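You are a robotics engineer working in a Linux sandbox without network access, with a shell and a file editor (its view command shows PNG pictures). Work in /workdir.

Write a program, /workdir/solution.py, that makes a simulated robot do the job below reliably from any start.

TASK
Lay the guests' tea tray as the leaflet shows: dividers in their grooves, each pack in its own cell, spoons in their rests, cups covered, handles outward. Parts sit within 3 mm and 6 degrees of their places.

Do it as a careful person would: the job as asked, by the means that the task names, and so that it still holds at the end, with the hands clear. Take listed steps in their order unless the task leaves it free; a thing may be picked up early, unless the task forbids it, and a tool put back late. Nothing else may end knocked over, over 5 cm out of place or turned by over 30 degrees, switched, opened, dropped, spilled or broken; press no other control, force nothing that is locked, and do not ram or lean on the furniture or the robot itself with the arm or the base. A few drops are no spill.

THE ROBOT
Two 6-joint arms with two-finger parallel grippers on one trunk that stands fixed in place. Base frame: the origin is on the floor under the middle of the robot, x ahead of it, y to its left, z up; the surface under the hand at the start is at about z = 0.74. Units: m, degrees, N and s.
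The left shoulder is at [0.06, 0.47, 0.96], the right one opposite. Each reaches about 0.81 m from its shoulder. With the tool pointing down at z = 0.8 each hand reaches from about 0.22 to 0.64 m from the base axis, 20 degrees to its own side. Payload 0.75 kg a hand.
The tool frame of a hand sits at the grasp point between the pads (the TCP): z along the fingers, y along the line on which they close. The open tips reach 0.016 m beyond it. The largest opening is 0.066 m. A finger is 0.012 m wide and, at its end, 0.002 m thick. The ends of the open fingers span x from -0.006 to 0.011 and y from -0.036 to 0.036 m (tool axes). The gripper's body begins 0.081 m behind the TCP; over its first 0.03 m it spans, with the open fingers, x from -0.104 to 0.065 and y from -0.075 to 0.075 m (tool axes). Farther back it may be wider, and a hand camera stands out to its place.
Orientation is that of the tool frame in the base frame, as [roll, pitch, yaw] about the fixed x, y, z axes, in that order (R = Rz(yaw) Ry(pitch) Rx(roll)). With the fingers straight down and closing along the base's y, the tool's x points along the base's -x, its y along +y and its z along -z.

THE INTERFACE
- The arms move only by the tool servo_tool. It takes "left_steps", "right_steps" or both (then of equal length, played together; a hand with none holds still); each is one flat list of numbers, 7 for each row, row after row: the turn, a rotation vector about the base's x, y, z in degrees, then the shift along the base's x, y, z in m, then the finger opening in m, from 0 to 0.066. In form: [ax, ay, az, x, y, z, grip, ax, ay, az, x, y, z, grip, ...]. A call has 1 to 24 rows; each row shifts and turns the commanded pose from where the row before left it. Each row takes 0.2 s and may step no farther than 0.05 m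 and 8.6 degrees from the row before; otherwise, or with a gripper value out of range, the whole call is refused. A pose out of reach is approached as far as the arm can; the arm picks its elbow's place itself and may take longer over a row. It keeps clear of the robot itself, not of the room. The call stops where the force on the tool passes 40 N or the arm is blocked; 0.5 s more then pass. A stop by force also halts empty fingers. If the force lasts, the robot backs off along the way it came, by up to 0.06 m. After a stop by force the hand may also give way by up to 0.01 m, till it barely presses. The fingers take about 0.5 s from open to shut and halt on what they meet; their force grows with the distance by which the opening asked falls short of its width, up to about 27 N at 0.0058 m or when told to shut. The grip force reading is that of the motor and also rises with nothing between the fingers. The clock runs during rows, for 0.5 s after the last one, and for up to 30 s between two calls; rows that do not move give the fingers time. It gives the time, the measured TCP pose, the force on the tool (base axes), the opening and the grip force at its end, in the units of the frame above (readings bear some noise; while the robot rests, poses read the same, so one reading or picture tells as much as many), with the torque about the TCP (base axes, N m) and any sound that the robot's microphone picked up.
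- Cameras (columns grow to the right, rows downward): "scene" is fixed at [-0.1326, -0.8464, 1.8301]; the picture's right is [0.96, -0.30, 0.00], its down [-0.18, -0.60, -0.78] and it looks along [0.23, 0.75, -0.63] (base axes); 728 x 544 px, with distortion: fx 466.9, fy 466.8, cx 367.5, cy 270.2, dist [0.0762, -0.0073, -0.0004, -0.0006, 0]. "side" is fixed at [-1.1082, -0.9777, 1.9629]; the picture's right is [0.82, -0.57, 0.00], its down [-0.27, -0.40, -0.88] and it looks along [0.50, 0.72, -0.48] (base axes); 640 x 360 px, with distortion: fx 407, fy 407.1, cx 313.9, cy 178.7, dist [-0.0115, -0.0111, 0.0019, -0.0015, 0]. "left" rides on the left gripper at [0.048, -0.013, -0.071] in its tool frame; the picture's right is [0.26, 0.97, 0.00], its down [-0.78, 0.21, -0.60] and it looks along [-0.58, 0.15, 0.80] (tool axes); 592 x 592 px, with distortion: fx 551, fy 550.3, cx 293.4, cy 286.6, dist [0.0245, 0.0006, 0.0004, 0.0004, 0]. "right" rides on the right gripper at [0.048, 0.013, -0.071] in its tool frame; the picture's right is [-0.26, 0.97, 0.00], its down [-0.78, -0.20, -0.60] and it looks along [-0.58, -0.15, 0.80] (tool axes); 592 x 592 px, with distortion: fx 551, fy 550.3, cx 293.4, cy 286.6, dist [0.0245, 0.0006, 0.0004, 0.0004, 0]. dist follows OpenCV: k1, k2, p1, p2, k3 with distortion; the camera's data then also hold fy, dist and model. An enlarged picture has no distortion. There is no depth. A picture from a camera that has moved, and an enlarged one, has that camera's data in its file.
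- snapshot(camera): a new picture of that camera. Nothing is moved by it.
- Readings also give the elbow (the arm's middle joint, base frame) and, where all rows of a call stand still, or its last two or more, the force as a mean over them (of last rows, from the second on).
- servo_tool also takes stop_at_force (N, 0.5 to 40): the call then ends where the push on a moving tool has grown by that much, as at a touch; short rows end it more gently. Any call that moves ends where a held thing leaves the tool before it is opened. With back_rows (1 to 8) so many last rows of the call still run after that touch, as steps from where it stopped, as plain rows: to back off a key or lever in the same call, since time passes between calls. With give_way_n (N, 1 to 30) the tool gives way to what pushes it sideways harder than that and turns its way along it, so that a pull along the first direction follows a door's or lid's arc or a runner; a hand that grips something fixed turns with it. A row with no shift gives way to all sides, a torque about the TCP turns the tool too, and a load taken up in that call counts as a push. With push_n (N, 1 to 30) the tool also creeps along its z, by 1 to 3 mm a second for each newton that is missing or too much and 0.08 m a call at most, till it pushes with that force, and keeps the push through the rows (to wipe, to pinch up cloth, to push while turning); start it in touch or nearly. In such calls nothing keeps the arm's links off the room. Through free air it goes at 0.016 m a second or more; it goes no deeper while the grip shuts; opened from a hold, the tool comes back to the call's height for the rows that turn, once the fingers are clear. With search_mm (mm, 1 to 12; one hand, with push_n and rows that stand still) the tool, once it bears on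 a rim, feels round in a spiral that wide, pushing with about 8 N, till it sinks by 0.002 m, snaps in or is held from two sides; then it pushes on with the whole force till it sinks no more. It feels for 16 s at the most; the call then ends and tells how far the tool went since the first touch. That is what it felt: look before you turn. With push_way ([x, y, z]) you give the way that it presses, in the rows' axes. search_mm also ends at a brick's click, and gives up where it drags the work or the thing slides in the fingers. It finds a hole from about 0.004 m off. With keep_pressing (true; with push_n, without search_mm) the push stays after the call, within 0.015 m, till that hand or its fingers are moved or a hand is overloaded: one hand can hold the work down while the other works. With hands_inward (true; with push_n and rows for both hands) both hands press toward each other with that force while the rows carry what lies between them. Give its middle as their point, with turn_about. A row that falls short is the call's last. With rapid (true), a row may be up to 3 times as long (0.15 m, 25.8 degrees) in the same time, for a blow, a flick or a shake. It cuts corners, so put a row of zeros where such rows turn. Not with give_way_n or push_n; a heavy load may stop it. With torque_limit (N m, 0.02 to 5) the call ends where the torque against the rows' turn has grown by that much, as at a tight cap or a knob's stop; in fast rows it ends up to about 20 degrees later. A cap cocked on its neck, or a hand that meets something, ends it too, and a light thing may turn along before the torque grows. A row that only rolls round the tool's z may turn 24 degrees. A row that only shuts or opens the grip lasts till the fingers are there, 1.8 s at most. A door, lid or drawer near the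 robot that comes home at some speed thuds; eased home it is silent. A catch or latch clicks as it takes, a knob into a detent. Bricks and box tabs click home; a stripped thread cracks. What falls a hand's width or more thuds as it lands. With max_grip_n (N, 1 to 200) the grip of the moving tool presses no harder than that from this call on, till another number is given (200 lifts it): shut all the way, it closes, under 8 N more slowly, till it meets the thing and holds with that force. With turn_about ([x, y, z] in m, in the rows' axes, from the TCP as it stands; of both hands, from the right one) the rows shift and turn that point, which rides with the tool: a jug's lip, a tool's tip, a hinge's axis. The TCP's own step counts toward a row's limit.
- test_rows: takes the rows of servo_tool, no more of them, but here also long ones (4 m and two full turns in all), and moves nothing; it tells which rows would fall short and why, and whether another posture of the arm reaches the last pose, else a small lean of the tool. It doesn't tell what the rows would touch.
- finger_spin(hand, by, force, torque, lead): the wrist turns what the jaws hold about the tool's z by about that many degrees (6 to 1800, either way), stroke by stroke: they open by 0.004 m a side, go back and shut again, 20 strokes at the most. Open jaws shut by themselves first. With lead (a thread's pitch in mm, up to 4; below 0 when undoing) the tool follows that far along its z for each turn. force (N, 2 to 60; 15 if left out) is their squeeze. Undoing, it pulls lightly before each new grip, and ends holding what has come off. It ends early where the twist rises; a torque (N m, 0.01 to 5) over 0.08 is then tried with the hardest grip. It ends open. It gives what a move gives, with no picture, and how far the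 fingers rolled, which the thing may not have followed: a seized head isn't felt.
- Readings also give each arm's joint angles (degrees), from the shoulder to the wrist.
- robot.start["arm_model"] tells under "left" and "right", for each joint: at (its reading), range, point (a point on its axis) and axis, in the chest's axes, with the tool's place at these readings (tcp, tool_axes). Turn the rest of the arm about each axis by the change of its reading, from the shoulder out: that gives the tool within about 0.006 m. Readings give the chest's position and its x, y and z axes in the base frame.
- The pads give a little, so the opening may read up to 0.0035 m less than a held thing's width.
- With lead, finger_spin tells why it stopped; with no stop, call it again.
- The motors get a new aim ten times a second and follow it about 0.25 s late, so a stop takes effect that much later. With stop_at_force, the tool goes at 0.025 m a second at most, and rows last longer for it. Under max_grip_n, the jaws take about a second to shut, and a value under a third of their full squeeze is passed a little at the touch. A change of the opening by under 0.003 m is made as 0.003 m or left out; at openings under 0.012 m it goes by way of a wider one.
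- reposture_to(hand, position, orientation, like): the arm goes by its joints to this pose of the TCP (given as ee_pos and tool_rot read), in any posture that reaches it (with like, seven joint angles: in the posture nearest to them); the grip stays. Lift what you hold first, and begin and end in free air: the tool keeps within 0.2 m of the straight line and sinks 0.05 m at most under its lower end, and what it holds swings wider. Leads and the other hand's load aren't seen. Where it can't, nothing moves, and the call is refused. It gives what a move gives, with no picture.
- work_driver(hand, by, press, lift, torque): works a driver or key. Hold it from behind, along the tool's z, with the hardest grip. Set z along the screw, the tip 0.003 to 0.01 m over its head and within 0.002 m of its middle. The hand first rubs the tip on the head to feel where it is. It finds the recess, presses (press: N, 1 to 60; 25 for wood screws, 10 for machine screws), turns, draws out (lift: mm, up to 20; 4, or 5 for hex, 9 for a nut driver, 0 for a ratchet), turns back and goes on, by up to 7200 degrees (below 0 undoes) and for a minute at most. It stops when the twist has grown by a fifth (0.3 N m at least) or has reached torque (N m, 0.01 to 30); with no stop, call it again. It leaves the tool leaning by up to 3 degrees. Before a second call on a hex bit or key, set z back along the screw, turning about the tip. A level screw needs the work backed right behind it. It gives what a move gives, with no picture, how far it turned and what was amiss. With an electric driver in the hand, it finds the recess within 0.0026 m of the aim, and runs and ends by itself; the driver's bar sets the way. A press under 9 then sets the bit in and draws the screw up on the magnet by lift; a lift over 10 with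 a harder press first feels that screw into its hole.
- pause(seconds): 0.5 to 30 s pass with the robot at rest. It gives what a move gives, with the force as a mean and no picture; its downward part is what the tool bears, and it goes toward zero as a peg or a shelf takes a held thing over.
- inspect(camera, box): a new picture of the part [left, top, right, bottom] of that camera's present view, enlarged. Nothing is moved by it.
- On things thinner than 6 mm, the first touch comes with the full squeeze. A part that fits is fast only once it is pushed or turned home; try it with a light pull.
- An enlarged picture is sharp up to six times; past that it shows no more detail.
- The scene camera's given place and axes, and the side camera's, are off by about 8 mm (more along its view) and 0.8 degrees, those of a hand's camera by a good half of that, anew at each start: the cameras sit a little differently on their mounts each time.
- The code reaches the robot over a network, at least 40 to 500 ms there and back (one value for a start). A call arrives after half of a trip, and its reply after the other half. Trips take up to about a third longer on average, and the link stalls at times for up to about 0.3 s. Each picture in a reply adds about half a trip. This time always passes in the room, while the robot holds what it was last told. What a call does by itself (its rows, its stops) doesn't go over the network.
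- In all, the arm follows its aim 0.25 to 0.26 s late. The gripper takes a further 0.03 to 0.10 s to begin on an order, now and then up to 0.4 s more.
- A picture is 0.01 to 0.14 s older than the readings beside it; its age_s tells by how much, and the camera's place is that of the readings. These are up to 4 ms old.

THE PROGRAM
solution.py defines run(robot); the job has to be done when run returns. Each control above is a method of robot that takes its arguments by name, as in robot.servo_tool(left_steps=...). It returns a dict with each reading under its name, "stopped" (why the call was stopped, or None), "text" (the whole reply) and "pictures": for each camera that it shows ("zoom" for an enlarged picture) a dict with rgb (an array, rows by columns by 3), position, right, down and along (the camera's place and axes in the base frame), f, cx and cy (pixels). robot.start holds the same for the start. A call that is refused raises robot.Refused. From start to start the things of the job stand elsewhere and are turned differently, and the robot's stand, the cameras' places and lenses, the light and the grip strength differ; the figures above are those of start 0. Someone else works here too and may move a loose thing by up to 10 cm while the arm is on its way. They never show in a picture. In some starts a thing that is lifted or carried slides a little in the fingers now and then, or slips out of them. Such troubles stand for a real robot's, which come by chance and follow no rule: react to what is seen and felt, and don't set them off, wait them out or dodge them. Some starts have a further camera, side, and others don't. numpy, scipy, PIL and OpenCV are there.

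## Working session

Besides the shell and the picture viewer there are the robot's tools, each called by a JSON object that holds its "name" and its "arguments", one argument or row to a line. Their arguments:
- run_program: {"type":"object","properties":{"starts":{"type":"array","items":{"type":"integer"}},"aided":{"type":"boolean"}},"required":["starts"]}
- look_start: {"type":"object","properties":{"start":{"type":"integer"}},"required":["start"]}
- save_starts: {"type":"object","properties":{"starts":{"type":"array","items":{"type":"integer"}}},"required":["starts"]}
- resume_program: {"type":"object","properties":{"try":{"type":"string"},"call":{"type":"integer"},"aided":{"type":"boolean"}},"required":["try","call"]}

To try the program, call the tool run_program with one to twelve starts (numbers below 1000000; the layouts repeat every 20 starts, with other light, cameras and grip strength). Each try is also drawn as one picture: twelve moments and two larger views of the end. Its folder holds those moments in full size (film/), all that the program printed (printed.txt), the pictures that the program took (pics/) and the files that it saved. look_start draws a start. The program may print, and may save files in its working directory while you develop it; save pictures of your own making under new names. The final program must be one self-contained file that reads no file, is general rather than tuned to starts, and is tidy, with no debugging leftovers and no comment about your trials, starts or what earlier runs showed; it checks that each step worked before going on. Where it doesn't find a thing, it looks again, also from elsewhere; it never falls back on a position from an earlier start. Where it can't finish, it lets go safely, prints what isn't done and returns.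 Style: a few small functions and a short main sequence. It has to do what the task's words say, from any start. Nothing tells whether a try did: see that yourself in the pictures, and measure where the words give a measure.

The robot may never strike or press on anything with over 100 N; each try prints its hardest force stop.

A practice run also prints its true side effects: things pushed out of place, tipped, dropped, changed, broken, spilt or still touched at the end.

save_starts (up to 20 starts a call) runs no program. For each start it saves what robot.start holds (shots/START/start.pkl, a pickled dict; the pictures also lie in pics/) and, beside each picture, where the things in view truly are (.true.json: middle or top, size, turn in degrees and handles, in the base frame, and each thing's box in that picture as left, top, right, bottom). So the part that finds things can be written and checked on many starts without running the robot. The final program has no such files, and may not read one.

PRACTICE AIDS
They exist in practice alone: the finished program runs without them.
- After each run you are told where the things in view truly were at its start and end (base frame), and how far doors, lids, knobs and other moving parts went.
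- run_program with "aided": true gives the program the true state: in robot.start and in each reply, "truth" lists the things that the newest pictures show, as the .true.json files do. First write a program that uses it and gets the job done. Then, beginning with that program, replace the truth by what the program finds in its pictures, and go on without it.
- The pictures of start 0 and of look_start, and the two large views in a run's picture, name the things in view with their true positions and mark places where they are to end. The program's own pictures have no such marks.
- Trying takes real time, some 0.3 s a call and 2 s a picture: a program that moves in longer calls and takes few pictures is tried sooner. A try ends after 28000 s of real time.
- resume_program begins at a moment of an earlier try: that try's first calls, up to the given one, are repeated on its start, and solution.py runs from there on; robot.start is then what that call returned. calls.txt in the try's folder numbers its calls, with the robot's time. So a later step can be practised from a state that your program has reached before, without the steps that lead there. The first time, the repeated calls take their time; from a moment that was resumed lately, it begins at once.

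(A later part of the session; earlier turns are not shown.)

```bash
cd /workdir && ls && wc -l src/*.py
```

```text
__pycache__
build.sh
dev
pics
runs
shots
solution.py
src
start0
tmp
  128 src/a_geom.py
  139 src/b_shape.py
  154 src/c_view.py
  184 src/d_arm.py
   54 src/e_look.py
  117 src/f_calibrate.py
  186 src/g_find.py
  256 src/h_plan.py
  218 src/i_world.py
  315 src/j_job.py
 1751 total
```

```bash
cd /workdir && cat src/a_geom.py src/b_shape.py src/c_view.py
```

```text
"""Lays the guests' tea tray as the leaflet shows.

The hand cameras find the tray and the parts by fitting their known shapes to the pictures.
The tray also serves as the target on which both arms are calibrated.
Lengths are metres (shapes are written in millimetres), angles degrees, poses 4 x 4 matrices.
"""
import collections
import contextlib
import copy
import functools
import itertools

import cv2
import numpy as np
from scipy.interpolate import interp1d
from scipy.ndimage import gaussian_filter, percentile_filter
from scipy.spatial import ConvexHull
from scipy.spatial.transform import Rotation

MM = 0.001
TABLE = 0.74
BOARD = TABLE + 0.008
OPEN = 0.066


# ---------------------------------------------------------------- poses

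def turn(axis, angle):
    i, j = {"x": (1, 2), "y": (2, 0), "z": (0, 1)}[axis]
    a = np.radians(angle)
    T = np.tile(np.eye(4), np.shape(a) + (1, 1))
    T[..., i, i] = T[..., j, j] = np.cos(a)
    T[..., j, i], T[..., i, j] = np.sin(a), -np.sin(a)
    return T


def shift(x=0.0, y=0.0, z=0.0):
    p = np.stack(np.broadcast_arrays(x, y, z), -1)
    T = np.tile(np.eye(4), p.shape[:-1] + (1, 1))
    T[..., :3, 3] = p
    return T


def pose(R, p):
    T = shift(*p)
    T[:3, :3] = R
    return T


def twist(x):
    """The pose with rotation vector x[:3] (radians) and shift x[3:]."""
    return pose(Rotation.from_rotvec(x[:3]).as_matrix(), x[3:])


def untwist(T):
    return np.r_[Rotation.from_matrix(T[:3, :3]).as_rotvec(), T[:3, 3]]


def inv(T):
    return np.linalg.inv(T)


def moved(T, points):
    return points @ np.swapaxes(T[..., :3, :3], -1, -2) + T[..., None, :3, 3]


def norm(v):
    return np.linalg.norm(v, axis=-1)


def unit(v):
    return v / (norm(v)[..., None] + 1e-12)


def heading(T):
    return np.degrees(np.arctan2(T[1, 0], T[0, 0]))


def tilt(T):
    return np.degrees(np.arccos(np.clip(T[..., 2, 2], -1, 1)))


def spread(degrees, millimetres):
    """Standard deviations of a twist."""
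    return np.r_[np.radians(degrees) * np.ones(3), np.multiply(millimetres, MM) * np.ones(3)]


# ---------------------------------------------------------------- kinematics

UPPER, FORE, HAND, BEND = 0.30594, 0.3, 0.1997, 11.31
SIGN = {"left": -1, "right": 1}
JOINT_LOW, JOINT_HIGH = (-100, -98, 24, -125, 12, -168), (150, 69, 152, 125, 121, 168)


def shoulder(side):
    return np.array([0.06, -SIGN[side] * 0.47, 0.96])


def links(side, q):
    """Poses of the elbow, the wrist and the tool at joint angles q."""
    s, q = SIGN[side], np.moveaxis(q, -1, 0)
    elbow = shift(*shoulder(side)) @ turn("z", s * q[0]) @ turn("y", q[1] + BEND) @ shift(z=UPPER)
    wrist = elbow @ turn("y", q[2] - BEND - 90) @ shift(FORE)
    hand = wrist @ turn("x", s * q[3]) @ turn("y", q[4]) @ turn("x", s * q[5])
    return elbow, wrist, hand @ turn("y", 90) @ shift(z=HAND)


def forward(side, q):
    return links(side, q)[2]


def inverse(side, T):
    """Joint angles for tool poses; beyond its reach the arm comes out stretched."""
    s, w = SIGN[side], T[..., :3, 3] - HAND * T[..., :3, 2] - shoulder(side)
    waist = np.degrees(np.arctan2(w[..., 1], w[..., 0]))
    bend = np.arccos(np.clip((norm(w) ** 2 - UPPER ** 2 - FORE ** 2) / (2 * UPPER * FORE), -1, 1))
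    lift = np.arctan2(norm(w[..., :2]), w[..., 2]) - np.arctan2(FORE * np.sin(bend), UPPER + FORE * np.cos(bend))
    M = turn("y", 90 - np.degrees(lift + bend)) @ turn("z", -waist) @ T @ turn("y", -90)
    return np.stack([s * waist, np.degrees(lift) - BEND, np.degrees(bend) + BEND,
                     s * np.degrees(np.arctan2(M[..., 1, 0], -M[..., 2, 0])),
                     np.degrees(np.arccos(np.clip(M[..., 0, 0], -1, 1))),
                     s * np.degrees(np.arctan2(M[..., 0, 1], M[..., 0, 2]))], -1)


def slack(q):
    """Degrees left to the nearest joint limit."""
    return np.minimum(q - JOINT_LOW, JOINT_HIGH - q).min(-1)


# ---------------------------------------------------------------- shapes

def edge(a, b, n1, n2, sharp=True, step=4.0):
    """Samples of an edge as rows of point, direction, the two faces' normals and sharpness."""
    a, b = np.array(a, float), np.array(b, float)
    count = max(1, int(norm(b - a) / step))
    along = (np.arange(count)[:, None] + 0.5) / count
    return np.c_[(a + along * (b - a)) * MM, np.tile(np.r_[unit(b - a), n1, n2, sharp], (count, 1))]


def convex(corners, sharp=True, step=4.0):
    hull, rows = ConvexHull(corners), []
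    for face, k in itertools.product(range(len(hull.simplices)), range(3)):
        other = hull.neighbors[face, k]
        m, n = hull.equations[[face, other], :3]
        if face < other and m @ n < 0.999:
            rows.append(edge(*hull.points[np.delete(hull.simplices[face], k)], m, n, sharp, step))
    return np.vstack(rows), hull.points * MM


def block(x0, x1, y0, y1, z0, z1, step=4.0):
    return convex(list(itertools.product((x0, x1), (y0, y1), (z0, z1))), step=step)


def lathe(*profile, at=np.eye(4), facets=40):
    """A round body from (radius, height) points that run from its foot over its outside."""
    line = np.array([(r, 0, z) for r, z in profile], float)
    normals = np.cross((0, 1, 0), unit(np.diff(line, axis=0)))
    rings = [np.r_[p * MM, 0, 1, 0, m, n, m @ n < 0.8] for p, m, n in zip(line[1:-1], normals, normals[1:])]
    half = turn("z", 180 / facets)[:3, :3]
    ribs = [edge(a, b, half @ n, n @ half, False) for a, b, n in zip(line, line[1:], normals) if abs(n[2]) < 0.99]
    rows = np.vstack(rings + ribs)
    turns = turn("z", np.arange(facets) * 360 / facets)
    rows = np.vstack([placed(at @ T, rows) for T in turns])
    return rows, moved(at @ turns[::2], line * MM).reshape(-1, 3)


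def rod(a, b, radius):
    """A tube between two points (x, z) of the plane y = 0."""
    d = np.subtract(b, a)
    at = shift(a[0] * MM, 0, a[1] * MM) @ turn("y", np.degrees(np.arctan2(*d)))
    rows, corners = lathe((0, 0), (radius, 0), (radius, norm(d)), (0, norm(d)), at=at, facets=12)
    return rows[rows[:, 12] == 0], corners


def ring(x, y, z, radius, upright=False):
    """A circular edge on a level face, or on an upright round one."""
    normal = (1, 0, 0) if upright else (0, 0, 1)
    row = np.r_[radius * MM, 0, 0, 0, 1, 0, normal, normal, 1][None]
    return np.vstack([placed(shift(x * MM, y * MM, z * MM) @ turn("z", a), row) for a in range(0, 360, 9)])


def placed(T, rows):
    vectors = rows[:, :12].reshape(-1, 4, 3) @ T[:3, :3].T
    vectors[:, 0] += T[:3, 3]
    vectors[:, 1] = unit(vectors[:, 1])
    return np.c_[vectors.reshape(-1, 12), rows[:, 12]]


class Shape:
    """A union of convex pieces: its edge samples, and the corners and planes of each piece."""

    def __init__(self, *pieces, marks=()):
        self.hulls = [corners[ConvexHull(corners).vertices] for _, corners in pieces]
        planes = [np.unique(ConvexHull(h).equations.round(6), axis=0) for h in self.hulls]
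        self.planes, self.firsts = np.vstack(planes), np.cumsum([0] + [len(p) for p in planes[:-1]])
        self.corners = np.vstack(self.hulls)
        self.radius = norm(self.corners).max()
        rows = np.vstack([rows for rows, _ in pieces])
        p, m, n = rows[:, :3], rows[:, 6:9] * MM / 5, rows[:, 9:12] * MM / 5
        filled = sum(self.depth(p + step) > 0 for step in (m + n, m - n, n - m))
        self.edges = np.vstack([rows[(filled % 2 == 0) | (abs((m * n).sum(1)) > 1e-9)], *marks])

    def depth(self, points):
        """How far points lie inside the shape (negative: outside)."""
        beyond = points @ self.planes[:, :3].T + self.planes[:, 3]
        return -np.maximum.reduceat(beyond, self.firsts, axis=1).min(1)

    def hides(self, points, eye, margin):
        """Which points the shape, grown by the margin, hides from the eye."""
        a = points @ self.planes[:, :3].T + self.planes[:, 3] - margin
        b = self.planes[:, :3] @ eye + self.planes[:, 3] - margin
        cross = a / (a - b + 1e-12)
        enters = np.maximum.reduceat(np.where(a > 0, np.where(b > 0, 2, cross), 0), self.firsts, axis=1)
        leaves = np.minimum.reduceat(np.where(b > 0, cross, 1), self.firsts, axis=1)
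        return (enters < leaves).any(1)


def spoon_rests(xs, ys, z):
    pieces = []
    for x, y in itertools.product(xs, ys):
        pieces.append(block(x - 10.3, x + 10.3, y - 3, y + 3, z, z + 12, 3))
        pieces += [block(x + 6.4 * s, x + 10.3 * s, y - 3, y + 3, z + 12, z + 18, 3) for s in (-1, 1)]
    return pieces


def tray_shape():
    pieces = [block(-170, 170, -120, 120, 0, 20, 7), *spoon_rests((-50, 50), (-29, -90), 20)]
    for s in (-1, 1):
        pieces += [block(-170, 170, 114 * s, 120 * s, 20, 26, 7), block(164 * s, 170 * s, -114, 114, 20, 26, 7),
                   block(-156, 4, 76 + 29 * s, 76 + 33 * s, 20, 50, 5), block(-76 + 74 * s, -76 + 80 * s, 47, 105, 20, 50, 5)]
        pieces += [block(a, b, 76 + 25 * s, 76 + 29 * s, 20, 50)
                   for a, b in ((-150, -116.5), (-111.5, -78.5), (-73.5, -40.5), (-35.5, -2))]
    return Shape(*pieces, marks=[ring(x, y, 20, r) for x, y, r in RECESSES])


def finger(s, gap):
    """The outline of a finger's blade, then the bulge behind it."""
    blade = [(x, y, 15) for x in (-0.3, 9.5) for y in (-0.2, 1.6)] + [(x, y, -35) for x in (-18.7, 19.2) for y in (5, 24.3)]
    bulge = [(x * k, y, z) for k in (-1, 1) for y in (5, 24.5) for x, z in ((18, -29), (29, -35), (33, -46), (21, -76))]
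    rows, corners = convex([(x, s * (y + gap / 2), z) for x, y, z in blade], False, 1.0)
    return (rows[rows[:, 2] > -0.026], corners), (rows[:0], np.array([(x, s * (y + gap / 2), z) for x, y, z in bulge]) * MM)


@functools.cache
def fingers(gap):
    return Shape(*finger(-1, gap), *finger(1, gap))


RECESSES = (110, 68, 27), (108, -40, 31), (-108, -40, 31), (0, -18, 17), (0, -78, 17)
HANDLE = [rod(a, b, 3.5) for a, b in itertools.pairwise(((29, 22), (43, 25), (49, 32), (49, 51), (43, 57), (29, 57)))]
BOWL = shift(0, 41 * MM) @ np.diag([1, 17.5 / 12, 1, 1])
TRAY = tray_shape()
RACK_BOARD = Shape(block(-120, 120, -150, 150, 0, 8, 7), block(-100, 100, -37, 37, 8, 24, 5))
SPOON_BOARD = Shape(block(-120, 120, -150, 150, 0, 8, 7), *spoon_rests((-90, -35), (-120, -59), 8))
DIVIDER = Shape(block(-1.85, 1.85, -28.25, 28.25, 0, 48, 3))
PACK = Shape(block(-16, 16, -24, 24, 0, 66, 3))
MILK = Shape(lathe((0, 0), (13.9, 0), (17, 26.4), (0, 26.4)), lathe((0, 26.4), (18.5, 26.4), (18.5, 27.3), (0, 27.3)))
BOTTLE = Shape(lathe((0, 0), (26.1, 0), (26.1, 100), (14, 126), (0, 126)), lathe((0, 128), (15, 128), (15, 142), (0, 142)),
               marks=[ring(0, 0, 40.5, 26.1, True), ring(0, 0, 85.5, 26.1, True)])
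SPOON = Shape(block(-4.6, 4.6, -58, 24, 0, 3, 3), lathe((0, -1), (7, 0), (12, 3.5), (0, 3.5), at=BOWL))
CUP_HANDLE = Shape(*HANDLE)
CUP = Shape(lathe((0, 0), (26.5, 0), (30, 3), (30, 66), (0, 66)), *HANDLE, marks=[ring(0, 0, 66, 26.5)])
COVER = Shape(lathe((0, 0), (25, 0), (25, 6), (0, 6)), lathe((0, 6), (31, 6), (31, 8.5), (8, 12.5), (0, 12.5)),
              lathe((0, 12.5), (8, 12.5), (8, 26), (7, 28.8), (0, 28.8)))
PALM = Shape(block(-22, 22, -75, 75, -100, -76), block(38, 66, -24, 24, -94, -69), block(-114, -35, -36, 36, -141, -98),
             block(-38, 38, -38, 38, -228, -100))


# ---------------------------------------------------------------- fitting shapes to pictures

COLOURS = {  # hue and saturation, each from and to
    "wood": (14, 50, 0.22, 1), "table": (75, 170, 0.08, 0.5), "white": (0, 360, 0, 0.3),
    "green": (110, 160, 0.55, 1), "red": (-15, 16, 0.65, 1), "purple": (250, 300, 0.35, 1),
    "yellow": (42, 58, 0.65, 1), "teal": (160, 192, 0.25, 1), "blue": (203, 245, 0.28, 1)}


class View:
    """A picture with the pose of its camera."""

    def __init__(self, picture):
        self.rgb = np.ascontiguousarray(picture["rgb"], np.uint8)
        axes = np.array([picture["right"], picture["down"], picture["along"]]).T
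        self.read = self.pose = pose(Rotation.from_matrix(axes).as_matrix(), picture["position"])
        self.focal = np.array([picture["f"], picture.get("fy", picture["f"])])
        self.centre = np.array([picture["cx"], picture["cy"]])
        self.lens = np.array(picture.get("dist", np.zeros(5)))
        self.blind, self.maps, self.inner_edges = np.zeros(self.rgb.shape[:2], np.uint8), {}, True

    def project(self, points):
        c = moved(inv(self.pose), points)
        xy = np.clip(c[..., :2] / np.maximum(c[..., 2:], 1e-4), -3, 3)
        r, (k1, k2, p1, p2, _) = (xy * xy).sum(-1, keepdims=True), self.lens
        return (xy * (1 + k1 * r + k2 * r * r + 2 * xy @ [[p2], [p1]]) + r * (p2, p1)) * self.focal + self.centre

    def mask(self, shape, T, margin):
        """Marks the pixels that a shape near the camera covers."""
        size = np.array(self.blind.shape[::-1])
        grid = np.stack(np.meshgrid(*[np.arange(1.5, n, 4) for n in size]), -1)
        xy = (grid.reshape(-1, 2) - self.centre) / self.focal
        xy /= 1 + self.lens[0] * (xy * xy).sum(1, keepdims=True)
        C = inv(T) @ self.pose
        hidden = shape.hides(moved(C, np.c_[xy, np.ones(len(xy))]), C[:3, 3], margin)
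        self.blind = cv2.dilate(cv2.resize(np.uint8(hidden.reshape(grid.shape[:2])), size), np.ones((5, 5)))

    def shows(self, pixels):
        size = np.array(self.blind.shape[::-1])
        at = np.clip(pixels, 0, size - 1).astype(int)
        return ((pixels > 4) & (pixels < size - 5)).all(-1) & (self.blind[at[..., 1], at[..., 0]] == 0)

    def coloured(self, colour):
        """Which pixels have a colour, at half the picture's size."""
        if colour not in self.maps:
            small = cv2.pyrDown(self.rgb).astype(np.float32) / self.arm.cast
            hue, saturation, value = cv2.split(cv2.cvtColor(small, cv2.COLOR_RGB2HSV))
            for name, (a, b, low, high) in COLOURS.items():
                self.maps[name] = ((hue - a) % 360 <= b - a) & (saturation >= low) & (saturation <= high) & (value > 14)
            self.maps["white"] &= ~self.maps["table"]
            self.maps["blue and white"] = self.maps["blue"] | self.maps["white"]
        return self.maps[colour]

    def mark_strange(self, fixtures, parts):
        """Maps the sharp edges that the known things do not account for."""
        smooth = cv2.GaussianBlur(self.rgb, (0, 0), 0.8).astype(np.float32)
        contrast = 2 * np.hypot(*norm(np.array(np.gradient(smooth, axis=(0, 1))))) / (smooth.mean(2) + 25)
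        strange = contrast ** 2 / (contrast ** 2 + 0.15 ** 2)
        for shape, T in fixtures:
            _, pixels, normals = self.outline(shape, T)
            along = 7 * normals[:, ::-1] * (1, -1)
            cv2.polylines(strange, np.int32(np.stack([pixels - along, pixels + along], 1)), False, 0, 6)
        for hull in (cv2.convexHull(np.int32(self.project(moved(T, hull)))) for shape, T in parts for hull in shape.hulls):
            cv2.polylines(cv2.fillConvexPoly(strange, hull, 0), [hull], True, 0, 6)
        self.maps["strange"] = cv2.dilate(strange, np.ones((3, 3)))[::2, ::2]

    def stencil(self, colour):
        """This view with nothing in it but the outlines of one colour."""
        view = copy.copy(self)
        view.rgb = cv2.cvtColor(cv2.pyrUp(cv2.medianBlur(60 * np.uint8(self.coloured(colour)), 3)), cv2.COLOR_GRAY2RGB)
        view.inner_edges = False
        return view

    def sample(self, image, points):
        """A half-size image's values where points appear, and whether they are in view."""
        pixels = self.project(points)
        seen = self.shows(pixels)
        at = (pixels * seen[..., None] / 2 + 0.5).astype(int)
        return image[at[..., 1], at[..., 0]] * seen, seen

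    def outline(self, shape, T, others=()):
        """The visible edge samples of a shape: points in its frame, pixels and pixel normals."""
        eye, e = (inv(T) @ self.pose)[:3, 3], shape.edges
        a, b = (((eye - e[:, :3]) * e[:, k:k + 3]).sum(1) > 0 for k in (6, 9))
        e = e[np.where((e[:, 12] > 0) & self.inner_edges, a | b, a != b)]
        e = e[self.shows(self.project(moved(T, e[:, :3])))]
        e = e[~shape.hides(e[:, :3], eye, -0.4 * MM)]
        for other, at, margin in others:
            back = inv(at)
            e = e[~other.hides(moved(back @ T, e[:, :3]), (back @ self.pose)[:3, 3], margin)]
        pixels = self.project(moved(T, e[:, :3]))
        along = unit(self.project(moved(T, e[:, :3] + 1e-4 * e[:, 3:6])) - pixels)
        return e[:, :3], pixels, along[:, ::-1] * (-1, 1)

    def nearest_edges(self, pixels, normals, reach):
        """Offset along each normal to the likeliest edge, and that edge's clarity (0 to 1)."""
        half = int(3 * reach + 3)
        steps, side = np.arange(-half, half + 1), normals[:, None, ::-1] * (1, -1)
        lines = pixels[:, None] + steps[:, None] * normals[:, None]
        strips = [cv2.remap(self.rgb, (lines + k * side).astype(np.float32), None, cv2.INTER_LINEAR,
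                            borderMode=cv2.BORDER_REPLICATE).astype(np.float32) for k in (-2.6, -1.3, 0, 1.3, 2.6)]
        mean = sum(strips) / 5
        across = norm(mean[:, 2:] - mean[:, :-2])
        lengthwise = norm(strips[0] + strips[1] - strips[3] - strips[4])[:, 2:-2] / 2
        before, here, after = across[:, :-2], across[:, 1:-1], across[:, 2:]
        contrast = np.maximum(here - 0.5 * lengthwise, 0) / (mean[:, 2:-2].mean(2) + 25)
        clarity = ((here >= after) & (here > before)) * contrast ** 2 / (contrast ** 2 + 0.15 ** 2)
        at = np.arange(len(pixels)), (clarity * np.exp(-0.3 * (steps[2:-2] / reach) ** 2)).argmax(1)
        fine = 0.5 * (before - after)[at] / ((before + after - 2 * here)[at] - 1e-6)
        return steps[2:-2][at[1]] + np.clip(fine, -0.5, 0.5), clarity[at]

    def sensitivity(self, T, points, normals):
        """How a twist of the pose T moves its points along their pixel normals."""
        C = inv(self.pose) @ T
        c, n = moved(C, points), normals * self.focal
        g = np.c_[n / c[:, 2:], -(n * c[:, :2]).sum(1) / c[:, 2] ** 2] @ C[:3, :3]
        return np.c_[np.cross(points, g), g]


def fit(shape, start, views, reaches, freedom, others=()):
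    """Fits a pose to the pictures' edges, coarse to fine. Gives pose, share of edges met, information."""
    T, prior = start, np.diag(freedom ** -2.0)
    for reach in reaches:
        rows = []
        for view in views:
            points, pixels, normals = view.outline(shape, T, others)
            if len(points):
                rows.append(np.c_[view.sensitivity(T, points, normals), np.array(view.nearest_edges(pixels, normals, reach)).T])
        if not rows:
            return start, 0.0, prior
        rows = np.vstack(rows)
        J, offset, clarity, x = rows[:, :6], rows[:, 6], rows[:, 7], np.zeros(6)
        for _ in range(4):
            weight = clarity / (1 + ((offset - J @ x) / (0.8 * reach)) ** 2) ** 2 / reach ** 2
            information = J.T @ (J * weight[:, None]) + prior
            x = np.linalg.solve(information, J.T @ (weight * offset) - prior @ untwist(inv(start) @ T))
        T = T @ twist(x)
    return T, (clarity * np.exp(-0.5 * ((offset - J @ x) / reach) ** 2)).sum() / (len(rows) + 15), information


def fit_about(shape, start, views, reaches, freedom, others=()):
    """Like fit, but a poor result is tried again from starts all round, as far off as the freedom allows."""
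    best = fit(shape, start, views, reaches, freedom, others)
    for angle in range(0, 360, 60):
        if 0 < best[1] < 0.55:
            aside = turn("z", angle)[:3, 0] * 1.5 * freedom[3:].max()
            best = max(best, fit(shape, shift(*aside) @ start, views, reaches, freedom, others), key=lambda f: f[1])
    return best


def votes(views, colour, points):
    """For each point, the share of the views in which it shows the colour."""
    hits, seen = np.sum([view.sample(view.coloured(colour), points) for view in views], 0)
    return hits / (seen + 0.5)
```

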